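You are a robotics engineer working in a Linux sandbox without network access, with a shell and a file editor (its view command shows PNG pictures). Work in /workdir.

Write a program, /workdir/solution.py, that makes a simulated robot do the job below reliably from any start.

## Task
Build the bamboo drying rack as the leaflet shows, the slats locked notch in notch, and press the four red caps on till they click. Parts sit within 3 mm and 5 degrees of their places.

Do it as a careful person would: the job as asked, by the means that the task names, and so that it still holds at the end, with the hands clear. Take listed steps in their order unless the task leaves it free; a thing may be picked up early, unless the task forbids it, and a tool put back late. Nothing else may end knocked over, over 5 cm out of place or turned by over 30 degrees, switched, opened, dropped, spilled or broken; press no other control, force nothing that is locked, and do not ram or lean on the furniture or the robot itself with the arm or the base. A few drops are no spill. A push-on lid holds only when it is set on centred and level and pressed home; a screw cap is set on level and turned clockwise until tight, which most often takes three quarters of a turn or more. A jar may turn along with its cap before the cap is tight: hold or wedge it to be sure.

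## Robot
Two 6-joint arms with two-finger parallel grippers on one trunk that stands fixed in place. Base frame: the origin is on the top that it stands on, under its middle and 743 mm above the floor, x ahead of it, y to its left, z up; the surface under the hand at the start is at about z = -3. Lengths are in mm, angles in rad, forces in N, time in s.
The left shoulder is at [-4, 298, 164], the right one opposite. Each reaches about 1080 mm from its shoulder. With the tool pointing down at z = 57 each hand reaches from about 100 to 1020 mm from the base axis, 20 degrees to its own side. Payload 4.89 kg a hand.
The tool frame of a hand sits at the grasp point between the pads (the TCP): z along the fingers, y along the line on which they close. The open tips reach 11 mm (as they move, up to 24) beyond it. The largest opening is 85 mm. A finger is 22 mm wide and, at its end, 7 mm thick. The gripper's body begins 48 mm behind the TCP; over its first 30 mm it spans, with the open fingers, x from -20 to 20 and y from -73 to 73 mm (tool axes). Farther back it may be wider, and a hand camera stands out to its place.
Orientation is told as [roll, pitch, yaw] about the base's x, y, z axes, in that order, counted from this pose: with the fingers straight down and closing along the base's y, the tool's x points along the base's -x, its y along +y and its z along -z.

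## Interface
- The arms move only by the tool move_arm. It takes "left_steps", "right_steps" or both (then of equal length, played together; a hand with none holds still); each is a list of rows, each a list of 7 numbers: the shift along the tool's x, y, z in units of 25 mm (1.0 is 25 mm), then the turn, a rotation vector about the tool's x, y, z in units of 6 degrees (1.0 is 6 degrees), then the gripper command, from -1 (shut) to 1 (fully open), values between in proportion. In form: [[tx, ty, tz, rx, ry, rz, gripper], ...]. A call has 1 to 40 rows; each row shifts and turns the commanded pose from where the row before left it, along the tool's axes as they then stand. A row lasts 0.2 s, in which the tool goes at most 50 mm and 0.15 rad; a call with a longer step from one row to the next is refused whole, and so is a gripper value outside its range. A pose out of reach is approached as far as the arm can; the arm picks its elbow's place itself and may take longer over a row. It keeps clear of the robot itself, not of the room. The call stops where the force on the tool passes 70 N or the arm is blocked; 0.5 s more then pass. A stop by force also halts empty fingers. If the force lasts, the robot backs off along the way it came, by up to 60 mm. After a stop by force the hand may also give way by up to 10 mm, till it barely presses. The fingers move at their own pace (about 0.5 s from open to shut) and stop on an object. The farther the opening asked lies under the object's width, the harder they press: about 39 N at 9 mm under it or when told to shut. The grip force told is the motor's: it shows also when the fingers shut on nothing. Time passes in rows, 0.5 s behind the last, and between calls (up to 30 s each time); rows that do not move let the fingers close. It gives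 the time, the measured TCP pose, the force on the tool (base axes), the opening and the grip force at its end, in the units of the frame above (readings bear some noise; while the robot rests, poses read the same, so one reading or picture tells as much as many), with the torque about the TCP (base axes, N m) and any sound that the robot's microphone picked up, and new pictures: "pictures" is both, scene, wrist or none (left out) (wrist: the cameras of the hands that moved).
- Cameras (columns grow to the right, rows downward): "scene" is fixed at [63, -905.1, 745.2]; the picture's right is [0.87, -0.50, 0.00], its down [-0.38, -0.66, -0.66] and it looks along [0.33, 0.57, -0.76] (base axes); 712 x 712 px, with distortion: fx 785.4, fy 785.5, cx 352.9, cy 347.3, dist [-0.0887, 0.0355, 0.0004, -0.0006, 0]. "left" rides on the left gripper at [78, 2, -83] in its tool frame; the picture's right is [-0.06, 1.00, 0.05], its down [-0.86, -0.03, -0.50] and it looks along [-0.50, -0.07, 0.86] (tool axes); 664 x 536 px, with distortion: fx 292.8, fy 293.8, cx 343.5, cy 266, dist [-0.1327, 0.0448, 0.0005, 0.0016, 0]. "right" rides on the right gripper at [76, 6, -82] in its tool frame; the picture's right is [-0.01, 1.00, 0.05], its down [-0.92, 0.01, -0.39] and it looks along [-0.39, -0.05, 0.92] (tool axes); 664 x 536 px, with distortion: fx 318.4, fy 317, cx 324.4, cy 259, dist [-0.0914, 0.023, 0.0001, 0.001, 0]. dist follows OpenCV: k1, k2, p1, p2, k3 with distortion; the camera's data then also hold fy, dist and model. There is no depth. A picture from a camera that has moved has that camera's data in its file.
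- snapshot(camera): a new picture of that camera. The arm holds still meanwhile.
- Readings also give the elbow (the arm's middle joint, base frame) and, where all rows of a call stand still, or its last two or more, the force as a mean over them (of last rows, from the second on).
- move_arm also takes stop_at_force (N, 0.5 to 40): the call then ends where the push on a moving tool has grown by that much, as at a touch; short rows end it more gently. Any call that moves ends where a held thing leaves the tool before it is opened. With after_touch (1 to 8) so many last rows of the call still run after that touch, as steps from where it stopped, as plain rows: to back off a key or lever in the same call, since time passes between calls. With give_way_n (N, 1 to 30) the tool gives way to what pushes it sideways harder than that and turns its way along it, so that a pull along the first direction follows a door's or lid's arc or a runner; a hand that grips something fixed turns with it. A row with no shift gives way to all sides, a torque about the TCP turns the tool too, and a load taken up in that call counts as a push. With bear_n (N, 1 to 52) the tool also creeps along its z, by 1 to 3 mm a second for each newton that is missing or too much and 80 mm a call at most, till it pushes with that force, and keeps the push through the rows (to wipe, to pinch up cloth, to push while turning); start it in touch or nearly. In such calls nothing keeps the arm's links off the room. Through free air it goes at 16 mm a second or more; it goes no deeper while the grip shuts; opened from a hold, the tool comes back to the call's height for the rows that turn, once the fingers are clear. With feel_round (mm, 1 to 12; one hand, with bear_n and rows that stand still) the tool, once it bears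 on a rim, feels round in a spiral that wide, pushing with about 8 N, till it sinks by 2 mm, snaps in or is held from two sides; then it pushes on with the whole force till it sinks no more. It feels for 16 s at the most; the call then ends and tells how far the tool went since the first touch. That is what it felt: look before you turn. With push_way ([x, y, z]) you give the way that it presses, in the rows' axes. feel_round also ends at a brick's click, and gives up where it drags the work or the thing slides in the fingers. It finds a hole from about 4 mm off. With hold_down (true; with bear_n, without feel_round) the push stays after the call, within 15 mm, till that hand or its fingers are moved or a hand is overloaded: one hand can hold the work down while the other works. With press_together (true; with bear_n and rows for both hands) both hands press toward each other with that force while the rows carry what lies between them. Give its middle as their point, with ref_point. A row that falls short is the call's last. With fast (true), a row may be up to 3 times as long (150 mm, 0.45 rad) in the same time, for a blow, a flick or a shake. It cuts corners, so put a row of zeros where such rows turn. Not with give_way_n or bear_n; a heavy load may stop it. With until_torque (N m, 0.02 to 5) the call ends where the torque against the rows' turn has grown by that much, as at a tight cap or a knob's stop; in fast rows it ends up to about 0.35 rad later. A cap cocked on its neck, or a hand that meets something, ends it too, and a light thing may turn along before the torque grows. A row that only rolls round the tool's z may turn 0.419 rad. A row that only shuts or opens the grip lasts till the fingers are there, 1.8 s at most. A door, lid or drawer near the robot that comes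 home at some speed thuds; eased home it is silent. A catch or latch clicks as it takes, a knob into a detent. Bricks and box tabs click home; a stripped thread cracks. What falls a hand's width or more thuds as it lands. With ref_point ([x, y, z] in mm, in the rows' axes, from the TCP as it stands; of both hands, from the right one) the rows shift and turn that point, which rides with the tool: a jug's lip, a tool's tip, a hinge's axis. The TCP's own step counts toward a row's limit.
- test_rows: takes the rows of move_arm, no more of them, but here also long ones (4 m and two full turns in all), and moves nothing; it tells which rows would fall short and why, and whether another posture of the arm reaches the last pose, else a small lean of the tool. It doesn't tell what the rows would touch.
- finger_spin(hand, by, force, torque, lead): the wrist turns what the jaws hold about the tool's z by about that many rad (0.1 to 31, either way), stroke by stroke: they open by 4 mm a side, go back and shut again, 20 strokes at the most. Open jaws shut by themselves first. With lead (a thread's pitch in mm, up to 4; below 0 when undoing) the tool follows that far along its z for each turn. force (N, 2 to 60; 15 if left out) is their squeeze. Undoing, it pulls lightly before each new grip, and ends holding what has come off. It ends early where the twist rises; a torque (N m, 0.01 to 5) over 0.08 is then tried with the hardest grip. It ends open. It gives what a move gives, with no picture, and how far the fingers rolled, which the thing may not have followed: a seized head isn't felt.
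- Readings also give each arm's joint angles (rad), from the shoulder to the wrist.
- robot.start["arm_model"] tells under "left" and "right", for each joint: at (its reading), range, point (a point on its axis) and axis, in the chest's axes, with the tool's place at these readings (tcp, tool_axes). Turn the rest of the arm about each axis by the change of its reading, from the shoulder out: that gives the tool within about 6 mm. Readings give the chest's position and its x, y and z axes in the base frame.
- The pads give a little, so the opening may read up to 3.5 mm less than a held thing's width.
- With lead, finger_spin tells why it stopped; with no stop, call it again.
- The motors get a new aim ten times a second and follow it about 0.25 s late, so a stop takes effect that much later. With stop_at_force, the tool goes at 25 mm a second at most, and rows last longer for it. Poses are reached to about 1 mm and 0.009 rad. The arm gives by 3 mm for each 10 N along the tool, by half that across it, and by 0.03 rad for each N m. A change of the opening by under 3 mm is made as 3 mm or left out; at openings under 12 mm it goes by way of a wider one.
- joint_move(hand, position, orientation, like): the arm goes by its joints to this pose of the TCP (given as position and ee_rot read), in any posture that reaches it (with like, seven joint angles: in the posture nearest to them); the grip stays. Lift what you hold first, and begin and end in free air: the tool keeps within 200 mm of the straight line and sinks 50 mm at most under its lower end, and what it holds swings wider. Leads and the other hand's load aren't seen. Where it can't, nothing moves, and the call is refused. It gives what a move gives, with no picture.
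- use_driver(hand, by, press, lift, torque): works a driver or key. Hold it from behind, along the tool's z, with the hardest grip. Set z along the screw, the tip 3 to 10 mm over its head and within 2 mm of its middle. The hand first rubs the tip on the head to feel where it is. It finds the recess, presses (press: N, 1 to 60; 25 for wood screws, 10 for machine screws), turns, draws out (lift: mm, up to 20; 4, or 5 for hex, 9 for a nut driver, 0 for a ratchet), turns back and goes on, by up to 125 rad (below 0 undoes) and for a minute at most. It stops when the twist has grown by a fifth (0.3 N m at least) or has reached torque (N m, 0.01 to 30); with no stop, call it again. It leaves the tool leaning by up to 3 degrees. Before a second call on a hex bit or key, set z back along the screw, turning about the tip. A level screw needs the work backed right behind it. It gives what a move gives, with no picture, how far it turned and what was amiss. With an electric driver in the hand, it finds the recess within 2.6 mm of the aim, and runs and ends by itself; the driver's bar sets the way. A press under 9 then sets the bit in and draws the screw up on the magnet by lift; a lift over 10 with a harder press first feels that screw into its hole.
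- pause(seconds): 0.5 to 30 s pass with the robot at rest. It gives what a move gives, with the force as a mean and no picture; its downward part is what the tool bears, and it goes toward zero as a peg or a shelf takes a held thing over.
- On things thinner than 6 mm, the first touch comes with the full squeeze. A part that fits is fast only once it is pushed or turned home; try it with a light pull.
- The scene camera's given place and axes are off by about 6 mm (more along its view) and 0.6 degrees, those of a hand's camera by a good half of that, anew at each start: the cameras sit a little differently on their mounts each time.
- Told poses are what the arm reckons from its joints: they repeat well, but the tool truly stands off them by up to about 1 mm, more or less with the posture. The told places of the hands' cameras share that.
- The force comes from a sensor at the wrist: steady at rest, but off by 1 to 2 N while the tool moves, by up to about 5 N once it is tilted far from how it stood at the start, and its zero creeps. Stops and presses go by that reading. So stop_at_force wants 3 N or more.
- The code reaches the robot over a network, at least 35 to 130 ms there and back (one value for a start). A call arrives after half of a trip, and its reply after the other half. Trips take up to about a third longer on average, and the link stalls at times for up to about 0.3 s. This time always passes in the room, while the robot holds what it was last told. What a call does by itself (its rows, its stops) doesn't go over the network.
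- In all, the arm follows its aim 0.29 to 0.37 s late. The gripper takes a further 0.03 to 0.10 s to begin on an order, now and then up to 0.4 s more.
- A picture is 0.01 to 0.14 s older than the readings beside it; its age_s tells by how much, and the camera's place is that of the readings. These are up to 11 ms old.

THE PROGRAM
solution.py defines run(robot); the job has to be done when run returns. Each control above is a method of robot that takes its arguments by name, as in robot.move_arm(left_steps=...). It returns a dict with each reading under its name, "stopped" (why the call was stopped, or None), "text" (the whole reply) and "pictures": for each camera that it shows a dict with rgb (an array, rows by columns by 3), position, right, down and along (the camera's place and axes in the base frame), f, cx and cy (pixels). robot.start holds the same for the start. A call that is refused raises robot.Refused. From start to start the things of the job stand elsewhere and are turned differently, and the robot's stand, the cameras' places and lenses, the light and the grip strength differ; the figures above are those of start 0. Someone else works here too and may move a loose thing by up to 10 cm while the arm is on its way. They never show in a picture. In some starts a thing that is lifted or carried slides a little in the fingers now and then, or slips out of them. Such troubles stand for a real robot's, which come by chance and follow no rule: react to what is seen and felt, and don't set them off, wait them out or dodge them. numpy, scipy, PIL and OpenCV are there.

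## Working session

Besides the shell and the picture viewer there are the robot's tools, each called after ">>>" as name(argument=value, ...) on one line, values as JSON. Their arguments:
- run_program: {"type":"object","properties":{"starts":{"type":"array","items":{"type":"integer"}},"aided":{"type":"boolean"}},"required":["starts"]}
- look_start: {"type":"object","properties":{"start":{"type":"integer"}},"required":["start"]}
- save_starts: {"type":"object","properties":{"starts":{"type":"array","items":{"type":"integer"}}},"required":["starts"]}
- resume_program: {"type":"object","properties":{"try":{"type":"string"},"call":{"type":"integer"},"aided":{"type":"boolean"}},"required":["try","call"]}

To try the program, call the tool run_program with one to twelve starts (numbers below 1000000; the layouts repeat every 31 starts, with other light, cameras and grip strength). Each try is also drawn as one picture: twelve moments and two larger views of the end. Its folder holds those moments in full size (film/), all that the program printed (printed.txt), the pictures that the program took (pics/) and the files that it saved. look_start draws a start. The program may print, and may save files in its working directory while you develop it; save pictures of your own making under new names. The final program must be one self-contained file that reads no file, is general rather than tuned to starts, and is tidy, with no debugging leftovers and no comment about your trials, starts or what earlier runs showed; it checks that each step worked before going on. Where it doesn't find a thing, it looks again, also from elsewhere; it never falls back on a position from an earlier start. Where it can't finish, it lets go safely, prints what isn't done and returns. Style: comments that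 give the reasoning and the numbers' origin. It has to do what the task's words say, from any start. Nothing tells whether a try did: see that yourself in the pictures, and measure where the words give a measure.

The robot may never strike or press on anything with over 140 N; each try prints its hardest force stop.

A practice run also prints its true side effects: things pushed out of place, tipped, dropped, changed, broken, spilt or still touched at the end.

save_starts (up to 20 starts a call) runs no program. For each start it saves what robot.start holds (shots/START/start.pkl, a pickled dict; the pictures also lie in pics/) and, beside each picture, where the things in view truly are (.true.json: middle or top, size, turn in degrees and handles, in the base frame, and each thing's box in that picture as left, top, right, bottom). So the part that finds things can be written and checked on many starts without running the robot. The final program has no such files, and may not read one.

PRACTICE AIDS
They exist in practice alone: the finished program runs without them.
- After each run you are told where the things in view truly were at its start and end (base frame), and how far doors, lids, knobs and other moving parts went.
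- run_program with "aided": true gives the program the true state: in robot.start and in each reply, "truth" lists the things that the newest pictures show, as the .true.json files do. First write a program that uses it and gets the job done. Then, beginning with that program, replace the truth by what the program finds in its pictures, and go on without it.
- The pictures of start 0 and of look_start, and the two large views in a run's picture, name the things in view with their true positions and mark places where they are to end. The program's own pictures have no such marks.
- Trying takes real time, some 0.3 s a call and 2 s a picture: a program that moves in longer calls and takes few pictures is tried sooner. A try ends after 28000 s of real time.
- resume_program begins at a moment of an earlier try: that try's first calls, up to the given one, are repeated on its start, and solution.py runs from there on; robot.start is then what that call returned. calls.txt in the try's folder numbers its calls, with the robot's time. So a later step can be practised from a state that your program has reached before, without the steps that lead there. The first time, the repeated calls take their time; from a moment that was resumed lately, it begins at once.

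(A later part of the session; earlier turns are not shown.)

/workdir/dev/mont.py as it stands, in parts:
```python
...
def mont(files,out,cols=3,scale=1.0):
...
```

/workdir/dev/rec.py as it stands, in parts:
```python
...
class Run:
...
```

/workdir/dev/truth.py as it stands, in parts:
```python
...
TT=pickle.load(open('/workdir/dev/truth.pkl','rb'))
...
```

```bash
cd /workdir && cat src/d_job.py
```

```text
# ------------------------------------------------------------------ the job

HIGH = 350.0  # TCP height at which a hand passes over all that stands on the table
SURVEY_X, SURVEY_Z = 360.0, 430.0  # from here a camera's 80 degrees span the table's depth
COUNT = {"long": 4, "short": 4, "rail": 2, "cap": 4}
NAME = {"long": "long slat", "short": "short slat", "rail": "rail", "cap": "cap"}
HOLD_X = {"long": 50, "short": 40, "rail": 45, "cap": 0}
ASIDE = {"long": 40, "short": 20, "rail": 30, "cap": 0}
TIP_GAP = 2.5  # the finger tips stay this far over a part's underside
ON_TABLE = np.array([15, 8, 0.3, 0.001, 0.001, 0.05])  # slack of a fit that keeps a body level


class Job:
    def __init__(self, robot):
        self.arms = {hand: Arm(robot, hand) for hand in ("right", "left")}
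        self.active = None  # the arm that is out of its parking place
        self.frame = None
        self.seated = []  # parts in the rack, in the frame's axes
        self.loose = []  # parts seen lying about, in the base frame

    @property
    def table(self):
        return self.frame.pose[2, 3]

    @property
    def scale(self):
        return self.frame.scale

    @property
    def rack(self):
        return [self.frame] + [part.at(self.frame.pose @ part.pose) for part in self.seated]

    def seats(self):
        """The leaflet's steps: every part at its place in the frame's axes."""
        places = ([("long", 0, y, 0) for y in LONG_SEATS] + [("short", x, 0, np.pi / 2) for x in SHORT_SEATS]
                  + [("rail", 0, y, 0) for y in (-PEG_Y, PEG_Y)]
                  + [("cap", x, y, 0) for x in (-PEG_X, PEG_X) for y in (-PEG_Y, PEG_Y)])
        return [Body(kind, flat(*np.array([x, y, SEAT_Z[kind]]) * self.scale, yaw), self.scale)
                for kind, x, y, yaw in places]

    # ---------------------------------------------------------- getting about

    def park(self, arm):
        goals = [at_height(arm.aim, HIGH)]
        dx, dy = arm.aim[:2, 3] - arm.base
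        bearing = np.arctan2(dy, dx)
        if self.active is None and arm.side * bearing > 0.2:
            # A hand that starts out beside the table swings in close to its base, inside the furniture.
            goals += [shift(*arm.base + 210 * np.array([np.cos(angle), np.sin(angle)]), HIGH) @ turn(*rotvec(arm.aim))
                      for angle in np.linspace(bearing, 0, 6)]
        arm.go(*goals, upright(300, 380 * arm.side, HIGH, 0))

    def use(self, hand):
        arm = self.arms[hand]
        if self.active not in (None, arm):
            self.park(self.active)
        self.active = arm
        return arm

    # ---------------------------------------------------------- looking

    def overview(self):
        pictures = []
        for hand, y, slant in (("left", 260, 13), ("right", 80, 13), ("right", -180, 13), ("right", -300, 30)):
            arm = self.use(hand)
            arm.asked = OPEN
            goal = arm.viewpoint(SURVEY_X, y, SURVEY_Z, arm.side * np.pi / 2, np.radians(slant))
            pictures.append(arm.look(at_height(arm.aim, HIGH), goal))
        return pictures

    def measure(self):
        """Find the frame, the table's height, the kit's size and how the cameras sit."""
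        for arm in self.arms.values():
            self.park(arm)
        pictures = self.overview()
        score, self.frame = max((find_frame(picture, -5, (0.93, 0.97, 1.01, 1.05, 1.09)) for picture in pictures),
                                key=lambda found: found[0])
        if score < 0.9:
            raise Trouble("no frame in view")
        x, y = self.frame.pose[:2, 3]
        close = []
        for hand in ("right", "left"):
            arm = self.use(hand)
            for dx, dy, z, yaw, slant in ((20, -20, 300, 90, 12), (-10, 0, 280, 0, 12), (20, 60, 260, -90, 25)):
                goal = arm.viewpoint(x + dx, y + arm.side * dy, z, *np.radians([arm.side * yaw, slant]))
                if arm.can_follow([goal]):
                    close.append(arm.look(goal))
        errors = {hand: arm.mount_error for hand, arm in self.arms.items()}
        self.frame, errors = calibrate(self.frame, pictures[:3] + close, errors, 10)
        say('calibrated', self.frame.pose[:3, 3], self.frame.match)  #DEV
        arm.asked = 0
        arm.go(upright(x, y, self.table + 120, arm.side * -np.pi / 2))
        arm.go(at_height(arm.aim, self.table + tip_reach(0) + 12), pace=20)
        self.frame.pose[2, 3] = self.touch(arm, 26, 4)
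        arm.go(at_height(arm.aim, self.table + 120))
        self.frame, errors = calibrate(self.frame, pictures[:3] + close, errors, 0.3)
        say('calibrated', self.frame.pose[:3, 3], self.frame.match, self.scale)  #DEV
        for hand, error in errors.items():
            self.arms[hand].mount_error = error
        pictures[3].pose = pictures[3].told @ errors[pictures[3].hand]
        self.loose = [part for kind in COUNT for part in self.spot(kind, pictures)]
        say('loose', [(p.kind, p.pose[:2, 3].round().tolist()) for p in self.loose])  #DEV

    def touch(self, arm, depth, force):
        """Lower the shut fingers till they bear on something; gives its height."""
        arm.feel(shift(z=-depth) @ arm.aim, force)
        return arm.tool[2, 3] - tip_reach(0)

    def spot(self, kind, pictures):
        """The parts of this kind that the pictures show lying on the table."""
        rack, found = self.rack, []
        for picture in pictures:
            for guess in guesses(picture, kind, self.table, self.scale, rack):
                if colour_share(guess, picture, rack)[1] > 0.5:
                    continue
                part = fit(guess, [picture], ON_TABLE, rack)
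                if part.match > 0.57 and colour_share(part, picture, rack)[2] > 0.5:
                    found.append(part)
        parts = []
        for part in sorted(found, key=lambda part: -part.match):
            if not any(other.overlaps(part) for other in parts):
                parts.append(part)
        return parts

    def track_frame(self, picture, others=()):
        frame = fit(self.frame, [picture], [10, 10, 0.3, 0.002, 0.002, 0.05], others, 8, riders=self.seated)
        say('  frame', untwist(inverse(self.frame.pose) @ frame.pose) * MR, frame.match, frame.spread * MR)  #DEV
        dump(picture, [frame, *others] + [p.at(frame.pose @ p.pose) for p in self.seated])  #DEV
        if frame.match < 0.5:
            raise Trouble("the frame isn't where it was")
        self.frame = self.frame.at(flat(*frame.pose[:2, 3], self.table, heading(frame.pose)))
        return frame

    # ---------------------------------------------------------- one part

    def holds(self, kind):
        """The tool's poses in a part's axes in which it can hold it, the best first."""
        for side, lean in ((1, 0), (1, 20), (1, -20), (1, 32), (-1, 20), (-1, 32)):
            lean = np.radians(lean)
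            tips = shift(-side * HOLD_X[kind] * self.scale, 0, TIP_GAP + 11 * abs(np.sin(lean)))
            yield tips @ turn(y=lean) @ shift(z=tip_reach(0)) @ DOWN

    def finger_room(self, tool, part):
        """The least gap between the fingers, opened for this part, and the other parts and the rack."""
        y = part.size[1] / 2 + 4
        points = apply(tool, [(x, side * out, z) for x in (-11, 0, 11) for side in (-1, 1)
                              for out, z in ((y, 23), (y + 7.5, 23), (y + 13, 8), (y + 17, -15), (y + 25, -30))])
        gaps = [50.0]
        for other in self.rack + [other for other in self.loose if not other.overlaps(part)]:
            local, boxes = apply(inverse(other.pose), points)[:, None], BOXES[other.kind] * other.scale
            gaps.append(norm(local - local.clip(boxes[:, 0], boxes[:, 1])).min())
        return min(gaps)

    def plan(self, part, seat):
        """Choose the hand, its hold, and which way round the part is taken and set down."""
        target = self.frame.pose @ seat.pose
        spins = [turn(z=angle) for angle in np.radians(np.arange(0, 360, 15 if part.kind == "cap" else 180))]
        y = 0.7 * part.pose[1, 3] + 0.3 * target[1, 3]
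        hands = sorted(self.arms, key=lambda hand: -self.arms[hand].side * y - 80 * (self.arms[hand] is self.active))
        for hand, hold in itertools.product(hands, self.holds(part.kind)):
            arm = self.use(hand)

            def pick_cost(spin):
                tool = part.pose @ spin @ hold
                return abs(heading(tool @ DOWN)) + 0.5 * max(0, 5 - self.finger_room(tool, part))

            def place_cost(spin):
                tool = target @ spin @ hold
                if part.kind == "cap":
                    return norm((tool @ arm.mount)[:2, 3] - self.frame.pose[:2, 3]) / 50 + 0.3 * abs(arm.wrist_turn(tool))
                return abs(arm.wrist_turn(tool))

            def first_reachable(pose, cost):
                for spin in sorted(spins, key=cost):
                    tool = pose @ spin @ hold
                    above = at_height(tool, self.table + 130)
                    if abs(arm.wrist_turn(tool)) < 2.85 and arm.can_follow(arm.route(above) + [shift(z=-8) @ tool]):
                        return spin
                return None

            pick_spin = first_reachable(part.pose, pick_cost)
            place_spin = None if pick_spin is None else first_reachable(target, place_cost)
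            if place_spin is not None:
                return arm, hold, part.at(part.pose @ pick_spin), seat.at(seat.pose @ place_spin)
        raise Trouble("neither arm reaches both the part and its seat")

    def refind(self, part, picture):
        others = self.rack + [other for other in self.loose if not other.overlaps(part)]
        seen = fit(part, [picture], ON_TABLE * [1, 1, 1, 1, 1, 1e-3 if part.kind == "cap" else 1], others)
        share = colour_share(seen, picture, others)
        say('  part', untwist(inverse(part.pose) @ seen.pose) * MR, seen.match, share)  #DEV
        dump(picture, [seen])  #DEV
        if seen.match < 0.55 or share[0] < 0.55:
            raise Trouble("the part isn't where it was")
        return seen

    def pick(self, arm, part, hold):
        _, width, height = part.size
        arm.asked = OPEN
        part = self.refind(part, arm.look(*arm.route(at_height(part.pose @ hold, self.table + 130))))
        arm.asked = width + 8
        part = self.refind(part, arm.look(shift(z=height + 6) @ part.pose @ hold, pace=25))
        if arm.move([shift(z=height + 4) @ part.pose @ hold, part.pose @ hold], pace=2, stop_at_force=6):
            raise Trouble("the fingers met something beside the part")
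        arm.grip(0)
        if abs(arm.opening - width) > 2.5:
            raise Trouble(f"the fingers shut to {arm.opening:.0f} mm, not to the part's {width:.0f}")
        self.loose = [other for other in self.loose if not other.overlaps(part)]
        held = inverse(arm.tool) @ part.pose
        return part.at(shift(held[0, 3], 0, held[2, 3]) @ turn(y=np.arctan2(-held[2, 0], held[0, 0])))

    def trim(self, arm, goal, points=((0, 0, 0),)):
        """Bring the measured pose to the goal, as far as the arm's steps of about 1 mm allow."""
        arm.go(goal, pace=10, still=STILL)
        for _ in range(3):
            miss = (apply(goal, points) - apply(arm.tool, points))
            say('   trim', miss.ravel())  #DEV
            if norm(miss[:, :2]).max() < 0.8:
                break
            middle = apply(arm.tool, np.mean(points, axis=0))
            lean = turn_about(middle, *0.7 * rotvec(goal @ inverse(arm.tool)))
            arm.go(shift(*0.8 * miss.mean(0)) @ lean @ arm.aim, still=STILL)

    def check_hold(self, arm, held, picture):
        """How the part lies in the fingers now."""
        part = held.at(arm.tool @ held.pose)
        slack = [3, 0.5, 0.5, 0.001, 0.001, 0.001] if held.kind == "cap" else [10, 1, 0.7, 0.003, 0.02, 0.01]
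        seen = fit(part, [picture], slack, reach=16)
        say('  held', untwist(inverse(part.pose) @ seen.pose) * MR, seen.match, seen.spread * MR, arm.opening)  #DEV
        return seen

    def place(self, arm, held, seat):
        kind = seat.kind
        depth = (MOUTH_Z[kind] - SEAT_Z[kind]) * self.scale
        over = (SIZE["frame"][2] - SEAT_Z[kind]) * self.scale + 20
        aside = shift(x=ASIDE[kind] * self.scale)
        goal = shift(z=over) @ self.frame.pose @ seat.pose @ aside @ inverse(held.pose)
        picture = arm.look(*arm.route(goal, held.pose), pace=30)
        part = self.check_hold(arm, held, picture)
        frame = self.track_frame(picture, [part])
        held, gap = held.at(inverse(arm.tool) @ part.pose), 4
        goal = shift(z=depth + gap) @ frame.pose @ seat.pose @ inverse(held.pose)
        arm.go(at_height(goal, arm.aim[2, 3]))
        self.trim(arm, goal, held.ends)
        left, target = depth + gap, self.frame.pose @ seat.pose
        for _ in range(4):
            arm.feel(shift(z=-left - 3) @ arm.aim, 10)
            hold = inverse(held.pose)[0, 3]
            left = apply(arm.tool @ held.pose, [hold, 0, 0])[2] - target[2, 3]
            say('  inserted', left, arm.reading('force'), arm.reading('ft_torque') * 1e3)  #DEV
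            if left < 2.5 or kind in ("rail", "cap") or left > depth - 2:
                break
            away = 1.6 if (left > depth / 2) == (hold < 0) else -1.6
            arm.move([shift(*away * target[:3, 0]) @ arm.aim], pace=0.8)
        if left > 2.5 and kind != "cap":
            raise Trouble("the part doesn't go in")
        arm.grip(seat.size[1] + 7)
        arm.go(shift(z=30) @ arm.aim, pace=10)

    def press(self, arm, seat):
        top = self.frame.pose @ seat.pose @ shift(z=seat.size[2])
        arm.asked = 0
        arm.go(at_height(top @ DOWN, arm.aim[2, 3]), pace=20, still=STILL)
        arm.go(shift(z=tip_reach(0) + 10) @ top @ DOWN, pace=5)
        proud = self.touch(arm, 16, 6) - top[2, 3]
        say('  proud', proud, arm.reading('force'))  #DEV
        for force in ((20, 50) if proud > 1.5 else ()):
            arm.move(still=10, bear_n=force)
            say('  pressed', arm.tool[2, 3] - tip_reach(0) - top[2, 3], arm.reading('force'))  #DEV
        arm.go(shift(z=20) @ arm.aim, pace=10)
        arm.asked = OPEN
        picture = arm.look(at_height(arm.aim, self.table + 140))
        self.seated.append(seat)
        self.track_frame(picture)

    def build(self):
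        self.measure()
        for seat in self.seats():
            for attempt in range(2):
                parts = [part for part in self.loose if part.kind == seat.kind]
                part = min(parts, key=lambda part: norm(part.middle - self.frame.middle))
                arm, hold, part, seat = self.plan(part, seat)
                say(seat.kind, arm.hand, hold[0, 3], np.degrees(np.arcsin(-hold[0, 2])), part.pose[:2, 3], np.degrees(heading(part.pose)), np.degrees(heading(self.frame.pose @ seat.pose)))  #DEV
                try:
                    held = self.pick(arm, part, hold)
                    break
                except Trouble as trouble:
                    say(trouble)
                    arm.asked = OPEN; pictures = [arm.look(at_height(arm.aim, self.table + 220))] + self.overview()
                    self.loose = [part for kind in COUNT for part in self.spot(kind, pictures)]
            self.place(arm, held, seat)
            self.press(arm, seat)
        self.park(self.active)


def run(robot):
    robot = Recorder(robot)  #DEV
    try:  #DEV
        job = Job(robot); job.build()  #DEV
    except Exception as e:  #DEV
        import traceback; say(traceback.format_exc()); print(repr(e))  #DEV
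        job.active.asked = OPEN; job.active.look(at_height(job.active.aim, 220)); job.overview()  #DEV
    robot.close()  #DEV
```

```bash
cd /workdir && cat dev/lib.py dev/rec.py dev/truth.py dev/mont.py; ls runs/013_start3; cat runs/013_start3/printed.txt | head -50; sed -n 140,175p runs/013_start3/calls.txt
```

```text
import glob,pickle,sys,time
sys.path.insert(0,'/workdir/dev')
for f in sorted(glob.glob('/workdir/src/[a-z]_*.py')): exec(compile(open(f).read(),f,'exec'))
import truth as TR
from mont import mont
np.set_printoptions(precision=2,suppress=True,linewidth=200)
def toolpose(r,h):
    T=np.eye(4);T[:3,:3]=Rotation.from_euler('xyz',r[h+'_ee_rot']).as_matrix();T[:3,3]=r[h+'_position'];return T@DOWN
def loadpics(d):
    return [Picture(c,h,toolpose(r,h),r[h+'_gripper_width'],np.eye(4)) for r in pickle.load(open(d+'/log.pkl','rb'))[1:] if 't' in r for h,c in r.get('pictures',{}).items() if h!='scene']
def draw(p,bodies,z=2,others=(),crop=None,mask=True):
    im=(255*(p.rgb/255)**0.8)
    if mask: im[~p.clear]=im[~p.clear]*0.8+[0,0,50]
    im=cv2.resize(im.clip(0,255).astype('uint8'),None,fx=z,fy=z,interpolation=cv2.INTER_CUBIC)
    for b in bodies:
        pts,n,ag=outline(b,p,[o for o in others if o is not b])
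        if not len(pts): continue
        px=p.project(pts);m,f=find_edges(p,px,n,2)
        for q,a,ok in zip(px,ag,f&(abs(m)<1)):
            cv2.circle(im,tuple(int(round(((c+.5)*z-.5)*16)) for c in q),14,((0,255,255) if a else (0,0,255)) if ok else (255,0,0),-1,cv2.LINE_AA,4)
    if crop: im=im[crop[1]*z:crop[3]*z,crop[0]*z:crop[2]*z]
    return np.ascontiguousarray(im)
def show(ims,cols=2,scale=1): mont(ims,'/workdir/v/m.png',cols,scale)
COL=sorted(glob.glob('/workdir/runs/00[67]_*'))
def sn(d): return int(d.rstrip('/').split('start')[1])
from lib import *
from PIL import Image
class Run:
    def __init__(s,d):
        if not d.startswith('/'): d=sorted(glob.glob('/workdir/runs/'+(d if '_' in d else '*_start'+d)))[-1]
        s.d=d;s.calls={};s.fits={};f=open(d+'/rec.pkl','rb')
        while True:
            try:x=pickle.load(f)
            except Exception:break
            if x[0]=='call':s.calls[x[1]]=x[2:]
            else:s.fits.setdefault(x[1],[]).append(x[2:])
        s.err={};s.png={}
        for h in('left','right','scene'):
            F=sorted(glob.glob(d+f'/pics/*_{h}.png'),key=lambda f:int(f.split('/')[-1].split('_')[0]))
            s.png.update(zip([(n,h) for n,c in s.calls.items() if h in c[2].get('pictures',{})],F))
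        for n,v in s.fits.items():
            h,pose,_=v[0]
            if h not in s.err and s.calls[n][2].get('pictures'): s.err[h]=inverse(s.pic(n).told)@pose
    def rgb(s,n,h): return np.array(Image.open(s.png[n,h]).convert('RGB'))
    def pic(s,n,h=None):
        r=s.calls[n][2];h=h or [k for k in r['pictures'] if k!='scene'][0]
        return Picture(dict(r['pictures'][h],rgb=s.rgb(n,h)),h,toolpose(r,h),r[h+'_gripper_width'],s.err.get(h,np.eye(4)))
    def bodies(s,n,i=-1): return [Body(*b) for b in s.fits[n][i][2]] if n in s.fits else []
    def im(s,n,z=1.):
        B=s.bodies(n);im=draw(s.pic(n),B,2,B,mask=False);cv2.putText(im,str(n),(20,70),0,2,(255,255,255),4);return im
if __name__=='__main__':
    R=Run(sys.argv[1]);N=[int(a) for a in sys.argv[2:]];c=1 if len(N)==1 else 2 if len(N) in(2,4) else 3
    show([R.im(n) for n in N],c,{1:.7,2:.55,3:.4}[c])
import json,pickle,glob,numpy as np,os
def build():
    TT={}
    for s in range(31):
        T=[]
        def add(t):
            if 'centre' in t and not any(u['name']==t['name'] and np.linalg.norm(np.subtract(u['centre'],t['centre']))<5 for u in T): T.append(t)
        for c in('scene','left','right'):
            for t in json.load(open(f'/workdir/shots/{s}/pics/000_{c}.true.json'))['things']: add(t)
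        for d in glob.glob('/workdir/runs/00[67]_*'):
            if int(d.split('start')[1])%31==s:
                for r in pickle.load(open(d+'/log.pkl','rb')):
                    for t in r['truth']: add(t)
        TT[s]=T
    pickle.dump(TT,open('/workdir/dev/truth.pkl','wb'))
if not os.path.exists('/workdir/dev/truth.pkl'): build()
TT=pickle.load(open('/workdir/dev/truth.pkl','rb'))
K={'rack frame':'frame','long slat':'long','short slat':'short','top rail':'rail','peg cap':'cap','leaflet':'leaflet'}
def truth(s,kind): return [t for t in TT[s%31] if K.get(t['name'])==kind]
def scale(s): return truth(s,'frame')[0]['size'][0]/280
def table(s): return truth(s,'frame')[0]['foot_top_z'][0]
import sys
from PIL import Image, ImageDraw
def mont(files,out,cols=3,scale=1.0):
    ims=[Image.open(f).convert('RGB') if isinstance(f,str) else Image.fromarray(f) for f in files]
    w,h=int(max(i.width for i in ims)*scale),int(max(i.height for i in ims)*scale)
    W=Image.new('RGB',(cols*w,(len(ims)+cols-1)//cols*h))
    for k,i in enumerate(ims):
        i=i.resize((int(i.width*scale),int(i.height*scale)),Image.LANCZOS)
        if isinstance(files[k],str): ImageDraw.Draw(i).text((3,3),'/'.join(files[k].split('/')[-3:]),fill=(255,255,0))
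        W.paste(i,(k%cols*w,k//cols*h))
    W.save(out)
if __name__=='__main__':
    mont(sys.argv[3:],'/workdir/v/m.png',int(sys.argv[1]),float(sys.argv[2]))
calls.txt
film
film.png
pics
printed.txt
rec.pkl
say.txt
solution.py
Trouble('the right arm stopped: stopped in row 3 (right hand): the arm was blocked; the commanded pose is now the measured one')
140 351.7 s move_arm
141 355.2 s move_arm
142 356.4 s move_arm
143 358.1 s move_arm
144 359.2 s test_rows
145 359.3 s test_rows
146 359.4 s test_rows
147 359.5 s test_rows
148 359.6 s test_rows
149 359.7 s test_rows
150 359.8 s test_rows
151 363.6 s move_arm
152 365.4 s move_arm
153 367.8 s move_arm
154 371.7 s move_arm
155 375.4 s move_arm
156 379.3 s move_arm
157 382.1 s move_arm
158 384.6 s move_arm
159 407.1 s test_rows
160 407.2 s test_rows
161 407.3 s test_rows
162 407.4 s test_rows
163 407.5 s test_rows
164 407.6 s test_rows
165 407.7 s test_rows
166 411.3 s move_arm
167 413.2 s move_arm
168 415.1 s move_arm
169 418.0 s move_arm
170 421.9 s move_arm
171 425.6 s move_arm
172 429.5 s move_arm
173 432.3 s move_arm
174 434.8 s move_arm
```

```bash
cd /workdir && tail -60 runs/013_start3/say.txt | cut -c1-260; echo ------; tail -50 runs/013_start9/say.txt | cut -c1-220
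```

```text
#128   part [0.3 -0.8 0.0 0.0 -0.0 -1.2] 1.00 (0.98 0.00 0.90)
#129   part [0.5 -0.1 -0.0 -0.0 -0.0 0.0] 1.00 (0.96 0.00 0.62)
#132   held [-0.1 0.4 -0.0 -0.1 -4.0 2.3] 1.00 [0.2 0.3 0.7 3.0 17.4 4.1] 12.10
#132   frame [0.0 0.2 -0.2 -0.5 -0.5 -1.6] 0.82 [0.1 0.0 0.1 1.4 1.2 0.5]
#134    trim [0.0 -0.4 1.3 0.0 1.0 0.9]
#135    trim [0.2 0.5 0.8 0.1 0.0 -0.2]
#136   inserted 0.14 [-0.5 -1.1 4.7] [-10.0 300.0 80.0]
#141   proud 0.44 [0.2 0.6 0.4]
#143   frame [0.4 -0.4 -0.2 1.1 -0.8 1.5] 0.83 [0.1 0.0 0.1 1.1 0.9 0.5]
#150 short right -26.84 32.00 [240.7 -396.6] -8.42 -0.75
#151    ! 363.60 ['the right forearm leant on something, up to 100 N', 'hardest press of base, trunk or arm so far: 84 N', 'stopped in row 12 (right hand): the arm was blocked (forearm on something outside); the commanded pose is now the measured one']
#151 the right arm stopped: stopped in row 12 (right hand): the arm was blocked (forearm on something outside); the commanded pose is now the measured one
#152    ! 365.40 ['hardest press of base, trunk or arm so far: 84 N']
#153    ! 367.80 ['hardest press of base, trunk or arm so far: 84 N']
#154    ! 371.70 ['hardest press of base, trunk or arm so far: 84 N']
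#155    ! 375.40 ['hardest press of base, trunk or arm so far: 84 N']
#156    ! 379.30 ['hardest press of base, trunk or arm so far: 84 N']
#157    ! 382.10 ['hardest press of base, trunk or arm so far: 84 N']
#158    ! 384.60 ['hardest press of base, trunk or arm so far: 84 N']
#165 short right -26.84 32.00 [240.4 -396.7] -8.40 -0.75
#166    ! 411.30 ['the right forearm leant on something, up to 25 N', 'hardest press of base, trunk or arm so far: 84 N', 'stopped in row 16 (right hand): the arm was blocked (forearm on something outside); the commanded pose is now the measured one']
#166 the right arm stopped: stopped in row 16 (right hand): the arm was blocked (forearm on something outside); the commanded pose is now the measured one
#167    ! 413.20 ['the right forearm leant on something, up to 43 N', 'hardest press of base, trunk or arm so far: 84 N', 'stopped in row 3 (right hand): the arm was blocked; the commanded pose is now the measured one']
#167 Traceback (most recent call last):
  File "solution.py", line 988, in build
    held = self.pick(arm, part, hold)
  File "solution.py", line 903, in pick
    part = self.refind(part, arm.look(*arm.route(at_height(part.pose @ hold, self.table + 130))))
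                             ~~~~~~~~^^^^^^^^^^^^^^^^^^^^^^^^^^^^^^^^^^^^^^^^^^^^^^^^^^^^^^^^^^^
  File "solution.py", line 685, in look
    self.go(*goals, still=STILL, pictures="wrist", **options)
    ~~~~~~~^^^^^^^^^^^^^^^^^^^^^^^^^^^^^^^^^^^^^^^^^^^^^^^^^^
  File "solution.py", line 676, in go
    raise Trouble(f"the {self.hand} arm stopped: {stopped}")
<run_path>.Trouble: the right arm stopped: stopped in row 16 (right hand): the arm was blocked (forearm on something outside); the commanded pose is now the measured one

During handling of the above exception, another exception occurred:

Traceback (most recent call last):
  File "solution.py", line 1002, in run
    job = Job(robot); job.build()  #DEV
                      ~~~~~~~~~^^
  File "solution.py", line 992, in build
    arm.asked = OPEN; pictures = [arm.look(at_height(arm.aim, self.table + 220))] + self.overview()
                                  ~~~~~~~~^^^^^^^^^^^^^^^^^^^^^^^^^^^^^^^^^^^^^^
  File "solution.py", line 685, in look
    self.go(*goals, still=STILL, pictures="wrist", **options)
    ~~~~~~~^^^^^^^^^^^^^^^^^^^^^^^^^^^^^^^^^^^^^^^^^^^^^^^^^^
  File "solution.py", line 676, in go
    raise Trouble(f"the {self.hand} arm stopped: {stopped}")
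<run_path>.Trouble: the right arm stopped: stopped in row 3 (right hand): the arm was blocked; the commanded pose is now the measured one

#168    ! 415.10 ['hardest press of base, trunk or arm so far: 84 N']
#169    ! 418.00 ['hardest press of base, trunk or arm so far: 84 N']
#170    ! 421.90 ['hardest press of base, trunk or arm so far: 84 N']
#171    ! 425.60 ['hardest press of base, trunk or arm so far: 84 N']
#172    ! 429.50 ['hardest press of base, trunk or arm so far: 84 N']
#173    ! 432.30 ['hardest press of base, trunk or arm so far: 84 N']
#174    ! 434.80 ['hardest press of base, trunk or arm so far: 84 N']
#174 real time 488.67 cpu 67.03
------
#234   inserted -3.06 [0.1 -0.5 0.8] [70.0 20.0 10.0]
#239   proud -6.24 [0.0 -0.5 0.8]
#241   frame [-0.2 -0.3 -0.0 0.5 -0.1 -2.0] 0.76 [0.1 0.1 0.2 1.6 1.5 0.7]
#244 cap left 0.00 -0.00 [455.9 129.2] 0.03 -114.44
#245   part [-0.5 0.1 0.0 0.0 0.0 0.0] 1.00 (0.82 0.00 1.00)
#246   part [0.5 -0.2 -0.0 0.0 -0.0 -0.0] 0.86 (0.49 0.00 0.57)
#246 the part isn't where it was
#255 cap left 0.00 -0.00 [455.8 129.1] 0.02 -114.44
#256   part [-0.2 0.1 0.0 0.0 0.0 0.0] 1.00 (0.81 0.00 1.00)
#257   part [0.2 0.1 0.0 0.0 -0.0 -0.0] 0.97 (0.50 0.00 0.57)
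#257 the part isn't where it was
#264   held [0.3 -0.2 -0.0 0.0 -1.2 0.8] 0.11 [0.4 0.5 0.7 3.0 15.2 5.2] 85.00
#264   frame [-0.4 0.9 0.1 -1.2 0.1 5.4] 0.77 [0.1 0.0 0.1 1.2 1.2 0.5]
#266    trim [-0.3 0.2 -1.0 1.1 -0.4 -0.7]
#267    trim [-0.2 0.6 0.3 -0.9 0.9 -0.3]
#268    trim [0.6 -0.1 0.5 -0.1 0.2 -0.1]
#269   inserted -3.38 [-0.1 -0.7 0.8] [110.0 -20.0 30.0]
#274   proud -5.24 [-0.3 -1.4 0.6]
#276   frame [-0.3 -0.3 0.1 -1.8 1.0 -1.7] 0.67 [0.1 0.1 0.2 1.5 1.6 0.9]
#279 cap left 0.00 -0.00 [455.8 129.1] 0.02 50.77
#280   part [-0.4 0.2 0.0 0.0 0.0 0.0] 1.00 (0.81 0.00 1.00)
#281   part [0.2 -0.4 0.0 0.0 -0.0 -0.0] 0.90 (0.49 0.00 0.63)
#281 the part isn't where it was
#290 cap left 0.00 -0.00 [455.7 129.2] 0.02 50.77
#291   part [-0.3 -0.1 0.0 0.0 0.0 0.0] 1.00 (0.82 0.00 1.00)
#292   part [0.3 0.2 0.0 0.0 -0.0 -0.0] 0.93 (0.48 0.00 0.65)
#292 the part isn't where it was
#300   held [0.1 -0.2 0.0 0.0 3.2 1.7] 0.06 [0.3 0.6 0.7 3.0 15.0 5.2] 85.00
#300   frame [0.6 0.4 0.3 -2.9 -0.5 -0.8] 0.78 [0.0 0.0 0.1 1.2 1.2 0.5]
#302    trim [-0.4 0.3 -1.2 -1.0 0.8 0.4]
#303    trim [0.3 -0.7 -0.3 -0.1 -0.4 -1.1]
#304   inserted -2.69 [-0.3 -1.1 0.5] [150.0 -60.0 30.0]
#309   proud -5.54 [-0.2 -0.5 1.0]
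#311   frame [0.2 -0.4 0.6 -1.1 -1.2 0.4] 0.70 [0.1 0.1 0.2 1.6 1.5 0.8]
#314 cap left 0.00 -0.00 [455.8 129.1] 0.01 125.74
#315   part [-0.2 0.2 0.0 0.0 0.0 0.0] 1.00 (0.81 0.00 1.00)
#316   part [0.2 -0.2 -0.0 0.0 -0.0 -0.0] 0.93 (0.49 0.00 0.67)
#316 the part isn't where it was
#325 cap left 0.00 -0.00 [456.0 129.3] -0.01 125.74
#326   part [-0.5 -0.0 0.0 0.0 0.0 0.0] 1.00 (0.82 0.00 1.00)
#327   part [0.4 -0.2 0.0 0.0 -0.0 -0.0] 0.87 (0.47 0.00 0.67)
#327 the part isn't where it was
#334   held [-0.1 -0.4 -0.0 0.0 -0.7 0.9] 0.19 [0.3 0.4 0.7 3.0 12.8 3.9] 85.00
#334   frame [-0.5 0.5 0.2 -2.3 -1.1 1.4] 0.82 [0.1 0.1 0.1 1.4 1.2 0.6]
#336    trim [-1.2 0.0 -2.1 -0.7 0.4 -2.5]
#337    trim [0.2 0.0 -0.0 0.7 0.4 -0.4]
#338   inserted -2.82 [-0.3 -1.2 0.6] [160.0 -50.0 30.0]
#343   proud -4.34 [-0.2 -0.7 0.6]
#345   frame [0.2 -0.6 -0.1 -0.4 -0.2 0.0] 0.73 [0.1 0.1 0.2 1.6 1.5 0.8]
#346 real time 1063.38 cpu 153.77
```

```bash
cd /workdir/dev && python3 -c "
from rec import *
R=Run('013_start3')
for n in (143,151,158,166,167):
    print(n,R.calls[n][2]['text'])
print(R.calls[0][2]['arm_model'])
print(R.calls[150][2]['text'])
"; ls ../runs/013_start3/film
```

```text
143 t: 358.1
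left_position: [299.8, 379.8, 350.5]
left_ee_rot: [0.007, 0.002, 0.002]
left_force: [0.8, -0.5, -0.4]
left_mean force: [0.92, -0.46, -0.54]
left_ft_torque: [0.08, 0.13, -0.01]
left_gripper_width: 85.2
left_grasp_force: 0.1
left_joint angles: [-0.41, -0.702, 0.0, 2.004, 1.302, 1.578, -0.408]
left_elbow: [-188.9, 303.9, 488.8]
right_position: [301.2, 9.2, 139.3]
right_ee_rot: [-0.002, -0.002, -0.014]
right_force: [0.2, 0.0, -0.6]
right_mean force: [-0.05, -0.1, -0.31]
right_ft_torque: [0.01, 0.01, 0.01]
right_gripper_width: 85.2
right_grasp_force: 0.1
right_joint angles: [0.784, 0.094, 0.0, 2.028, 2.124, 1.573, 0.799]
right_elbow: [84.1, -387.0, 587.0]
right joints allow a turn about the tool's z of: [2.269, -3.84]
chest position: [0.1, 0.0, 164.1]
chest axes: [[1.0, 0.0, 0.0], [0.0, 1.0, 0.0], [0.0, 0.0, 1.0]]
151 t: 363.6
left_position: [299.7, 380.3, 351.4]
left_ee_rot: [0.007, 0.003, 0.002]
left_force: [0.7, -0.2, -0.9]
left_ft_torque: [0.04, 0.13, -0.01]
left_gripper_width: 85.2
left_grasp_force: 0.3
left_joint angles: [-0.412, -0.702, 0.0, 2.002, 1.3, 1.578, -0.41]
left_elbow: [-187.9, 304.0, 488.9]
right_position: [302.3, -349.3, 139.8]
right_ee_rot: [0.013, 0.517, -0.135]
right_force: [1.2, -0.3, -2.0]
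right_ft_torque: [0.07, 0.24, -0.02]
right_gripper_width: 85.2
right_grasp_force: 0.1
right_joint angles: [-0.234, -0.232, 0.0, 2.274, 1.527, 1.607, -0.087]
right_elbow: [-34.0, -389.8, 578.1]
right joints allow a turn about the tool's z of: [3.142, -2.967]
the right forearm leant on something, up to 100 N
chest position: [0.1, 0.0, 164.1]
chest axes: [[1.0, 0.0, 0.0], [0.0, 1.0, 0.0], [0.0, 0.0, 1.0]]
hardest press of base, trunk or arm so far: 84 N
stops so far: 1
stopped in row 12 (right hand): the arm was blocked (forearm on something outside); the commanded pose is now the measured one
158 t: 384.6
left_position: [299.6, 379.7, 351.2]
left_ee_rot: [0.005, 0.005, 0.003]
left_force: [0.5, -0.2, -0.5]
left_mean force: [0.61, -0.03, -0.3]
left_ft_torque: [0.04, 0.09, -0.01]
left_gripper_width: 85.2
left_grasp_force: 0.1
left_joint angles: [-0.408, -0.7, 0.0, 2.002, 1.299, 1.578, -0.405]
left_elbow: [-187.9, 304.9, 489.2]
right_position: [361.6, -381.3, 359.5]
right_ee_rot: [0.0, -0.091, -1.569]
right_force: [-0.3, -0.2, 0.3]
right_mean force: [-0.39, -0.7, 0.29]
right_ft_torque: [0.04, -0.04, 0.02]
right_gripper_width: 85.2
right_grasp_force: 0.1
right_joint angles: [-0.253, -0.515, 0.0, 1.922, 1.428, 1.66, 1.316]
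right_elbow: [-140.8, -361.0, 533.9]
right joints allow a turn about the tool's z of: [1.745, -4.363]
chest position: [0.1, 0.0, 164.1]
chest axes: [[1.0, 0.0, 0.0], [0.0, 1.0, 0.0], [0.0, 0.0, 1.0]]
hardest press of base, trunk or arm so far: 84 N
stops so far: 1
166 t: 411.3
left_position: [299.5, 379.7, 351.3]
left_ee_rot: [0.005, 0.004, 0.005]
left_force: [0.5, 0.1, -0.3]
left_ft_torque: [-0.01, 0.1, -0.01]
left_gripper_width: 85.2
left_grasp_force: 0.0
left_joint angles: [-0.41, -0.7, 0.0, 2.002, 1.299, 1.578, -0.405]
left_elbow: [-188.1, 303.9, 488.9]
right_position: [304.3, -390.1, 359.3]
right_ee_rot: [0.0, 0.396, -0.48]
right_force: [0.7, 0.6, -1.4]
right_ft_torque: [-0.05, 0.13, 0.05]
right_gripper_width: 85.2
right_grasp_force: 0.1
right_joint angles: [-0.463, -0.435, 0.0, 1.82, 0.99, 1.564, 0.016]
right_elbow: [-97.0, -334.0, 550.0]
right joints allow a turn about the tool's z of: [2.967, -2.967]
the right forearm leant on something, up to 25 N
chest position: [0.1, 0.0, 164.1]
chest axes: [[1.0, 0.0, 0.0002], [0.0, 1.0, 0.0001], [-0.0002, -0.0001, 1.0]]
hardest press of base, trunk or arm so far: 84 N
stops so far: 2
stopped in row 16 (right hand): the arm was blocked (forearm on something outside); the commanded pose is now the measured one
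167 t: 413.2
left_position: [299.6, 379.7, 351.2]
left_ee_rot: [0.005, 0.005, 0.003]
left_force: [0.2, -0.1, 0.1]
left_ft_torque: [0.02, 0.06, -0.01]
left_gripper_width: 85.2
left_grasp_force: 0.1
left_joint angles: [-0.408, -0.7, 0.0, 2.002, 1.299, 1.578, -0.405]
left_elbow: [-187.7, 305.1, 488.9]
right_position: [294.1, -383.6, 341.6]
right_ee_rot: [0.0, 0.396, -0.482]
right_force: [1.0, 0.0, -1.5]
right_ft_torque: [0.06, 0.17, 0.03]
right_gripper_width: 85.2
right_grasp_force: 0.1
right_joint angles: [-0.457, -0.469, 0.0, 1.885, 1.019, 1.562, 0.021]
right_elbow: [-109.1, -328.9, 543.1]
right joints allow a turn about the tool's z of: [2.967, -2.967]
the right forearm leant on something, up to 43 N
chest position: [0.1, 0.0, 164.1]
chest axes: [[1.0, 0.0, 0.0], [0.0, 1.0, 0.0], [0.0, 0.0, 1.0]]
hardest press of base, trunk or arm so far: 84 N
stops so far: 3
stopped in row 3 (right hand): the arm was blocked; the commanded pose is now the measured one
{'left': {'at': [0.11868, 0.18483, 0.0, 1.39382, 1.57917, 1.57097, 0.11798], 'range': [[-2.96706, 2.96706], [-1.65806, 1.95477], [0.0, 0.0], [0.03491, 2.86234], [-1.15192, 4.76475], [-2.96706, 2.96706], [-3.05433, 3.05433]], 'point': [[60.0, 420.0, 0.0], [43.7, 283.0, 0.0], [43.7, 283.0, 0.0], [136.7, 403.8, 417.8], [525.9, 357.4, 414.8], [510.9, 231.3, 414.8], [610.2, 219.4, 314.8]], 'axis': [[0.0, 0.0, -1.0], [0.1184, 0.993, 0.0], [0.0, 0.0, 0.0], [0.1184, 0.993, 0.0], [-0.1184, -0.993, 0.0], [0.993, -0.1184, 0.0006], [-0.0006, -0.0001, 1.0]], 'slides': [False, False, False, False, False, False, False], 'tcp': [610.3, 219.5, 172.8], 'tool_axes': [[-1.0, 0.0006, -0.0006], [0.0006, 1.0, 0.0001], [0.0006, 0.0001, -1.0]]}, 'right': {'at': [-0.11205, 0.01309, 0.0, 1.60151, 1.61687, 1.5694, -0.11222], 'range': [[-2.96706, 2.96706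], [-1.65806, 1.95477], [0.0, 0.0], [0.03491, 2.86234], [-1.15192, 4.76475], [-2.96706, 2.96706], [-3.05433, 3.05433]], 'point': [[60.0, -420.0, 0.0], [75.4, -282.9, 0.0], [75.4, -282.9, 0.0], [66.3, -413.7, 425.0], [455.5, -457.5, 407.8], [469.7, -331.3, 407.8], [569.3, -342.3, 308.1]], 'axis': [[0.0, 0.0, 1.0], [0.1119, 0.9937, 0.0], [0.0, 0.0, 0.0], [0.1119, 0.9937, 0.0], [-0.1119, -0.9937, 0.0], [-0.9937, 0.1119, -0.0022], [0.0024, 0.0012, -1.0]], 'slides': [False, False, False, False, False, False, False], 'tcp': [569.6, -342.2, 166.0], 'tool_axes': [[-1.0, -0.0001, -0.0024], [-0.0001, 1.0, 0.0012], [0.0024, 0.0012, -1.0]]}}
every row is in reach
00_0s.png
01_19s.png
02_50s.png
03_81s.png
04_110s.png
05_130s.png
06_167s.png
07_198s.png
08_249s.png
09_300s.png
10_375s.png
11_435s.png
```

View /workdir/runs/013_start3/film.png

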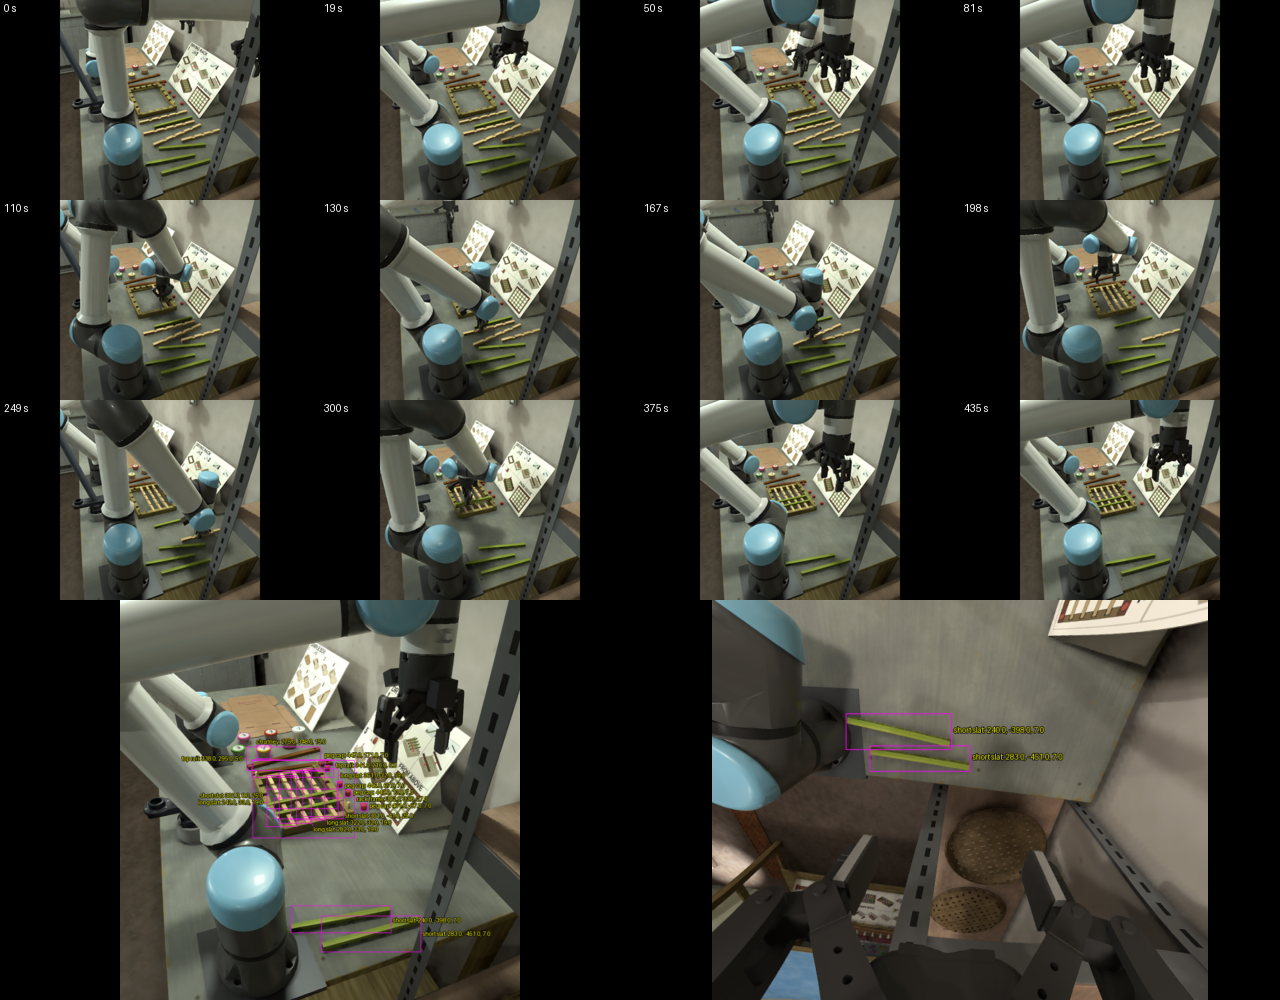

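```bash
cd /workdir/dev && python3 -c "
from lib import *
import collections,json
c=collections.Counter(t['name'] for s in range(31) for t in TR.TT[s]);print(c)
for s in (3,):
    for cam in ('scene','right'):
        j=json.load(open(f'/workdir/shots/{s}/pics/000_{cam}.true.json'));print(j.keys())
        for t in j['things']:
            if t['name'] not in TR.K: print(t)
print(open('/workdir/shots/3/pics/000_scene.json').read())
"; cat ortho.py; cat jt.py
```

```text
Counter({'long slat': 124, 'short slat': 124, 'peg cap': 123, 'top rail': 62, 'rack frame': 31, 'leaflet': 27, 'chutney': 11, 'satay': 7, 'pink food colour bottle': 6, 'sambal': 3, 'green pot': 3, 'mayonnaise': 2, 'pink pot': 2, 'sample box inner wall': 1})
dict_keys(['time_s', 'things'])
dict_keys(['time_s', 'things'])
{"position": [22.7, -800.1, 628.5], "right": [0.9305, -0.3662, 0.0], "down": [-0.2164, -0.5498, -0.8068], "along": [0.2954, 0.7508, -0.5908], "f": 654.0, "cx": 346.7, "cy": 367.5, "fy": 654.2, "dist": [-0.1015, 0.0214, -0.001, 0.0013, 0], "model": "radial", "age_s": 0.043}
import pickle,numpy as np,cv2
from PIL import Image,ImageDraw
def proj(c,P):
    R=np.array([c['right'],c['down'],c['along']]);q=(P-c['position'])@R.T
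    x,y=q[...,0]/q[...,2],q[...,1]/q[...,2];k1,k2,p1,p2,k3=c['dist'];r=x*x+y*y;g=1+k1*r+k2*r*r
    return np.stack([c['f']*(x*g+2*p1*x*y+p2*(r+2*x*x))+c['cx'],c['fy']*(y*g+p1*(r+2*y*y)+2*p2*x*y)+c['cy']],-1)
def ortho(c,o,ex,ey,xr,yr,res,grid=10):
    X,Y=np.meshgrid(np.arange(*xr,res),np.arange(*yr,res))
    uv=proj(c,o+X[...,None]*ex+Y[...,None]*ey).astype('float32')
    im=cv2.remap(c['rgb'],uv[...,0],uv[...,1],cv2.INTER_CUBIC)
    im=Image.fromarray((255*(im/255.)**0.7).astype('uint8'));d=ImageDraw.Draw(im)
    for x in range(-300,300,grid):
        if xr[0]<=x<xr[1]: d.text(((x-xr[0])/res,0),str(x),fill='red')
        if yr[0]<=x<yr[1]: d.text((0,(x-yr[0])/res),str(x),fill='red')
        for y in range(-300,300,grid):
            u,v=(x-xr[0])/res,(y-yr[0])/res; d.line([u-2,v,u+2,v],fill='red');d.line([u,v-2,u,v+2],fill='red')
    return im
if __name__=='__main__':
    L=pickle.load(open('runs/003_start0/log.pkl','rb'))
    s=268/280;a=np.radians(-2)
    c=L[3]['pictures']['right']
    ortho(c,np.array([280,-171,-3+30*s]),s*np.array([np.cos(a),np.sin(a),0]),s*np.array([np.sin(a),-np.cos(a),0]),(-155,155),(-125,125),0.17).save('v/m.png')
import pickle,numpy as np,sys,glob
from scipy.spatial.transform import Rotation as Ro
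from scipy.optimize import least_squares
np.set_printoptions(precision=1,suppress=True,linewidth=200)
R0=np.diag([-1.,1,-1])
for d in sorted(glob.glob('runs/*'))[-2:]:
  L=pickle.load(open(d+'/log.pkl','rb'));M=L[0]['right']
  def fk(q):
    p=np.array(M['tcp']);R=np.array(M['tool_axes']).T
    for j in range(6,-1,-1):
        Q=Ro.from_rotvec(np.array(M['axis'][j])*(q[j]-M['at'][j])).as_matrix();o=np.array(M['point'][j]);p=o+Q@(p-o);R=Q@R
    return p+[0,0,164],R
  def ik(p,R,q0):
    def f(q):
        a,b=fk(q);return np.r_[a-p,300*Ro.from_matrix(b@R.T).as_rotvec(),q[2]]
    return least_squares(f,q0).x
  I=[0,1,3,4,5,6];q00=None;E=[];EE=[]
  for i,r in enumerate(L[3:]):
    q=np.array(r['right_joint angles']);qc=ik(*r['cmd']['right'],q)
    Rm=Ro.from_euler('xyz',r['right_ee_rot']).as_matrix()@R0
    if q00 is None:q00=qc
    e=np.r_[r['right_position']-r['cmd']['right'][0],1000*Ro.from_matrix(Rm@r['cmd']['right'][1].T).as_rotvec()]
    if i<41: print((qc-q00)[I]*1000,(q-q00)[I]*1000,e)
    else: E.append(e);EE.append((q-qc)[I]*1000)
  print(np.mean(E,0),np.std(E,0),np.abs(E).max(0));print(np.mean(EE,0),np.std(EE,0),np.abs(EE).max(0))
```

```bash
cd /workdir/dev && python3 -c "
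from lib import *
from PIL import Image
ims=[]
for s in range(31):
    im=np.array(Image.open(f'/workdir/shots/{s}/pics/000_scene.png').convert('RGB'));cv2.putText(im,str(s),(20,80),0,3,(255,255,0),6);ims.append(im)
mont(ims,'/workdir/v/m.png',7,0.32)
"
```

```text
(no output)
```

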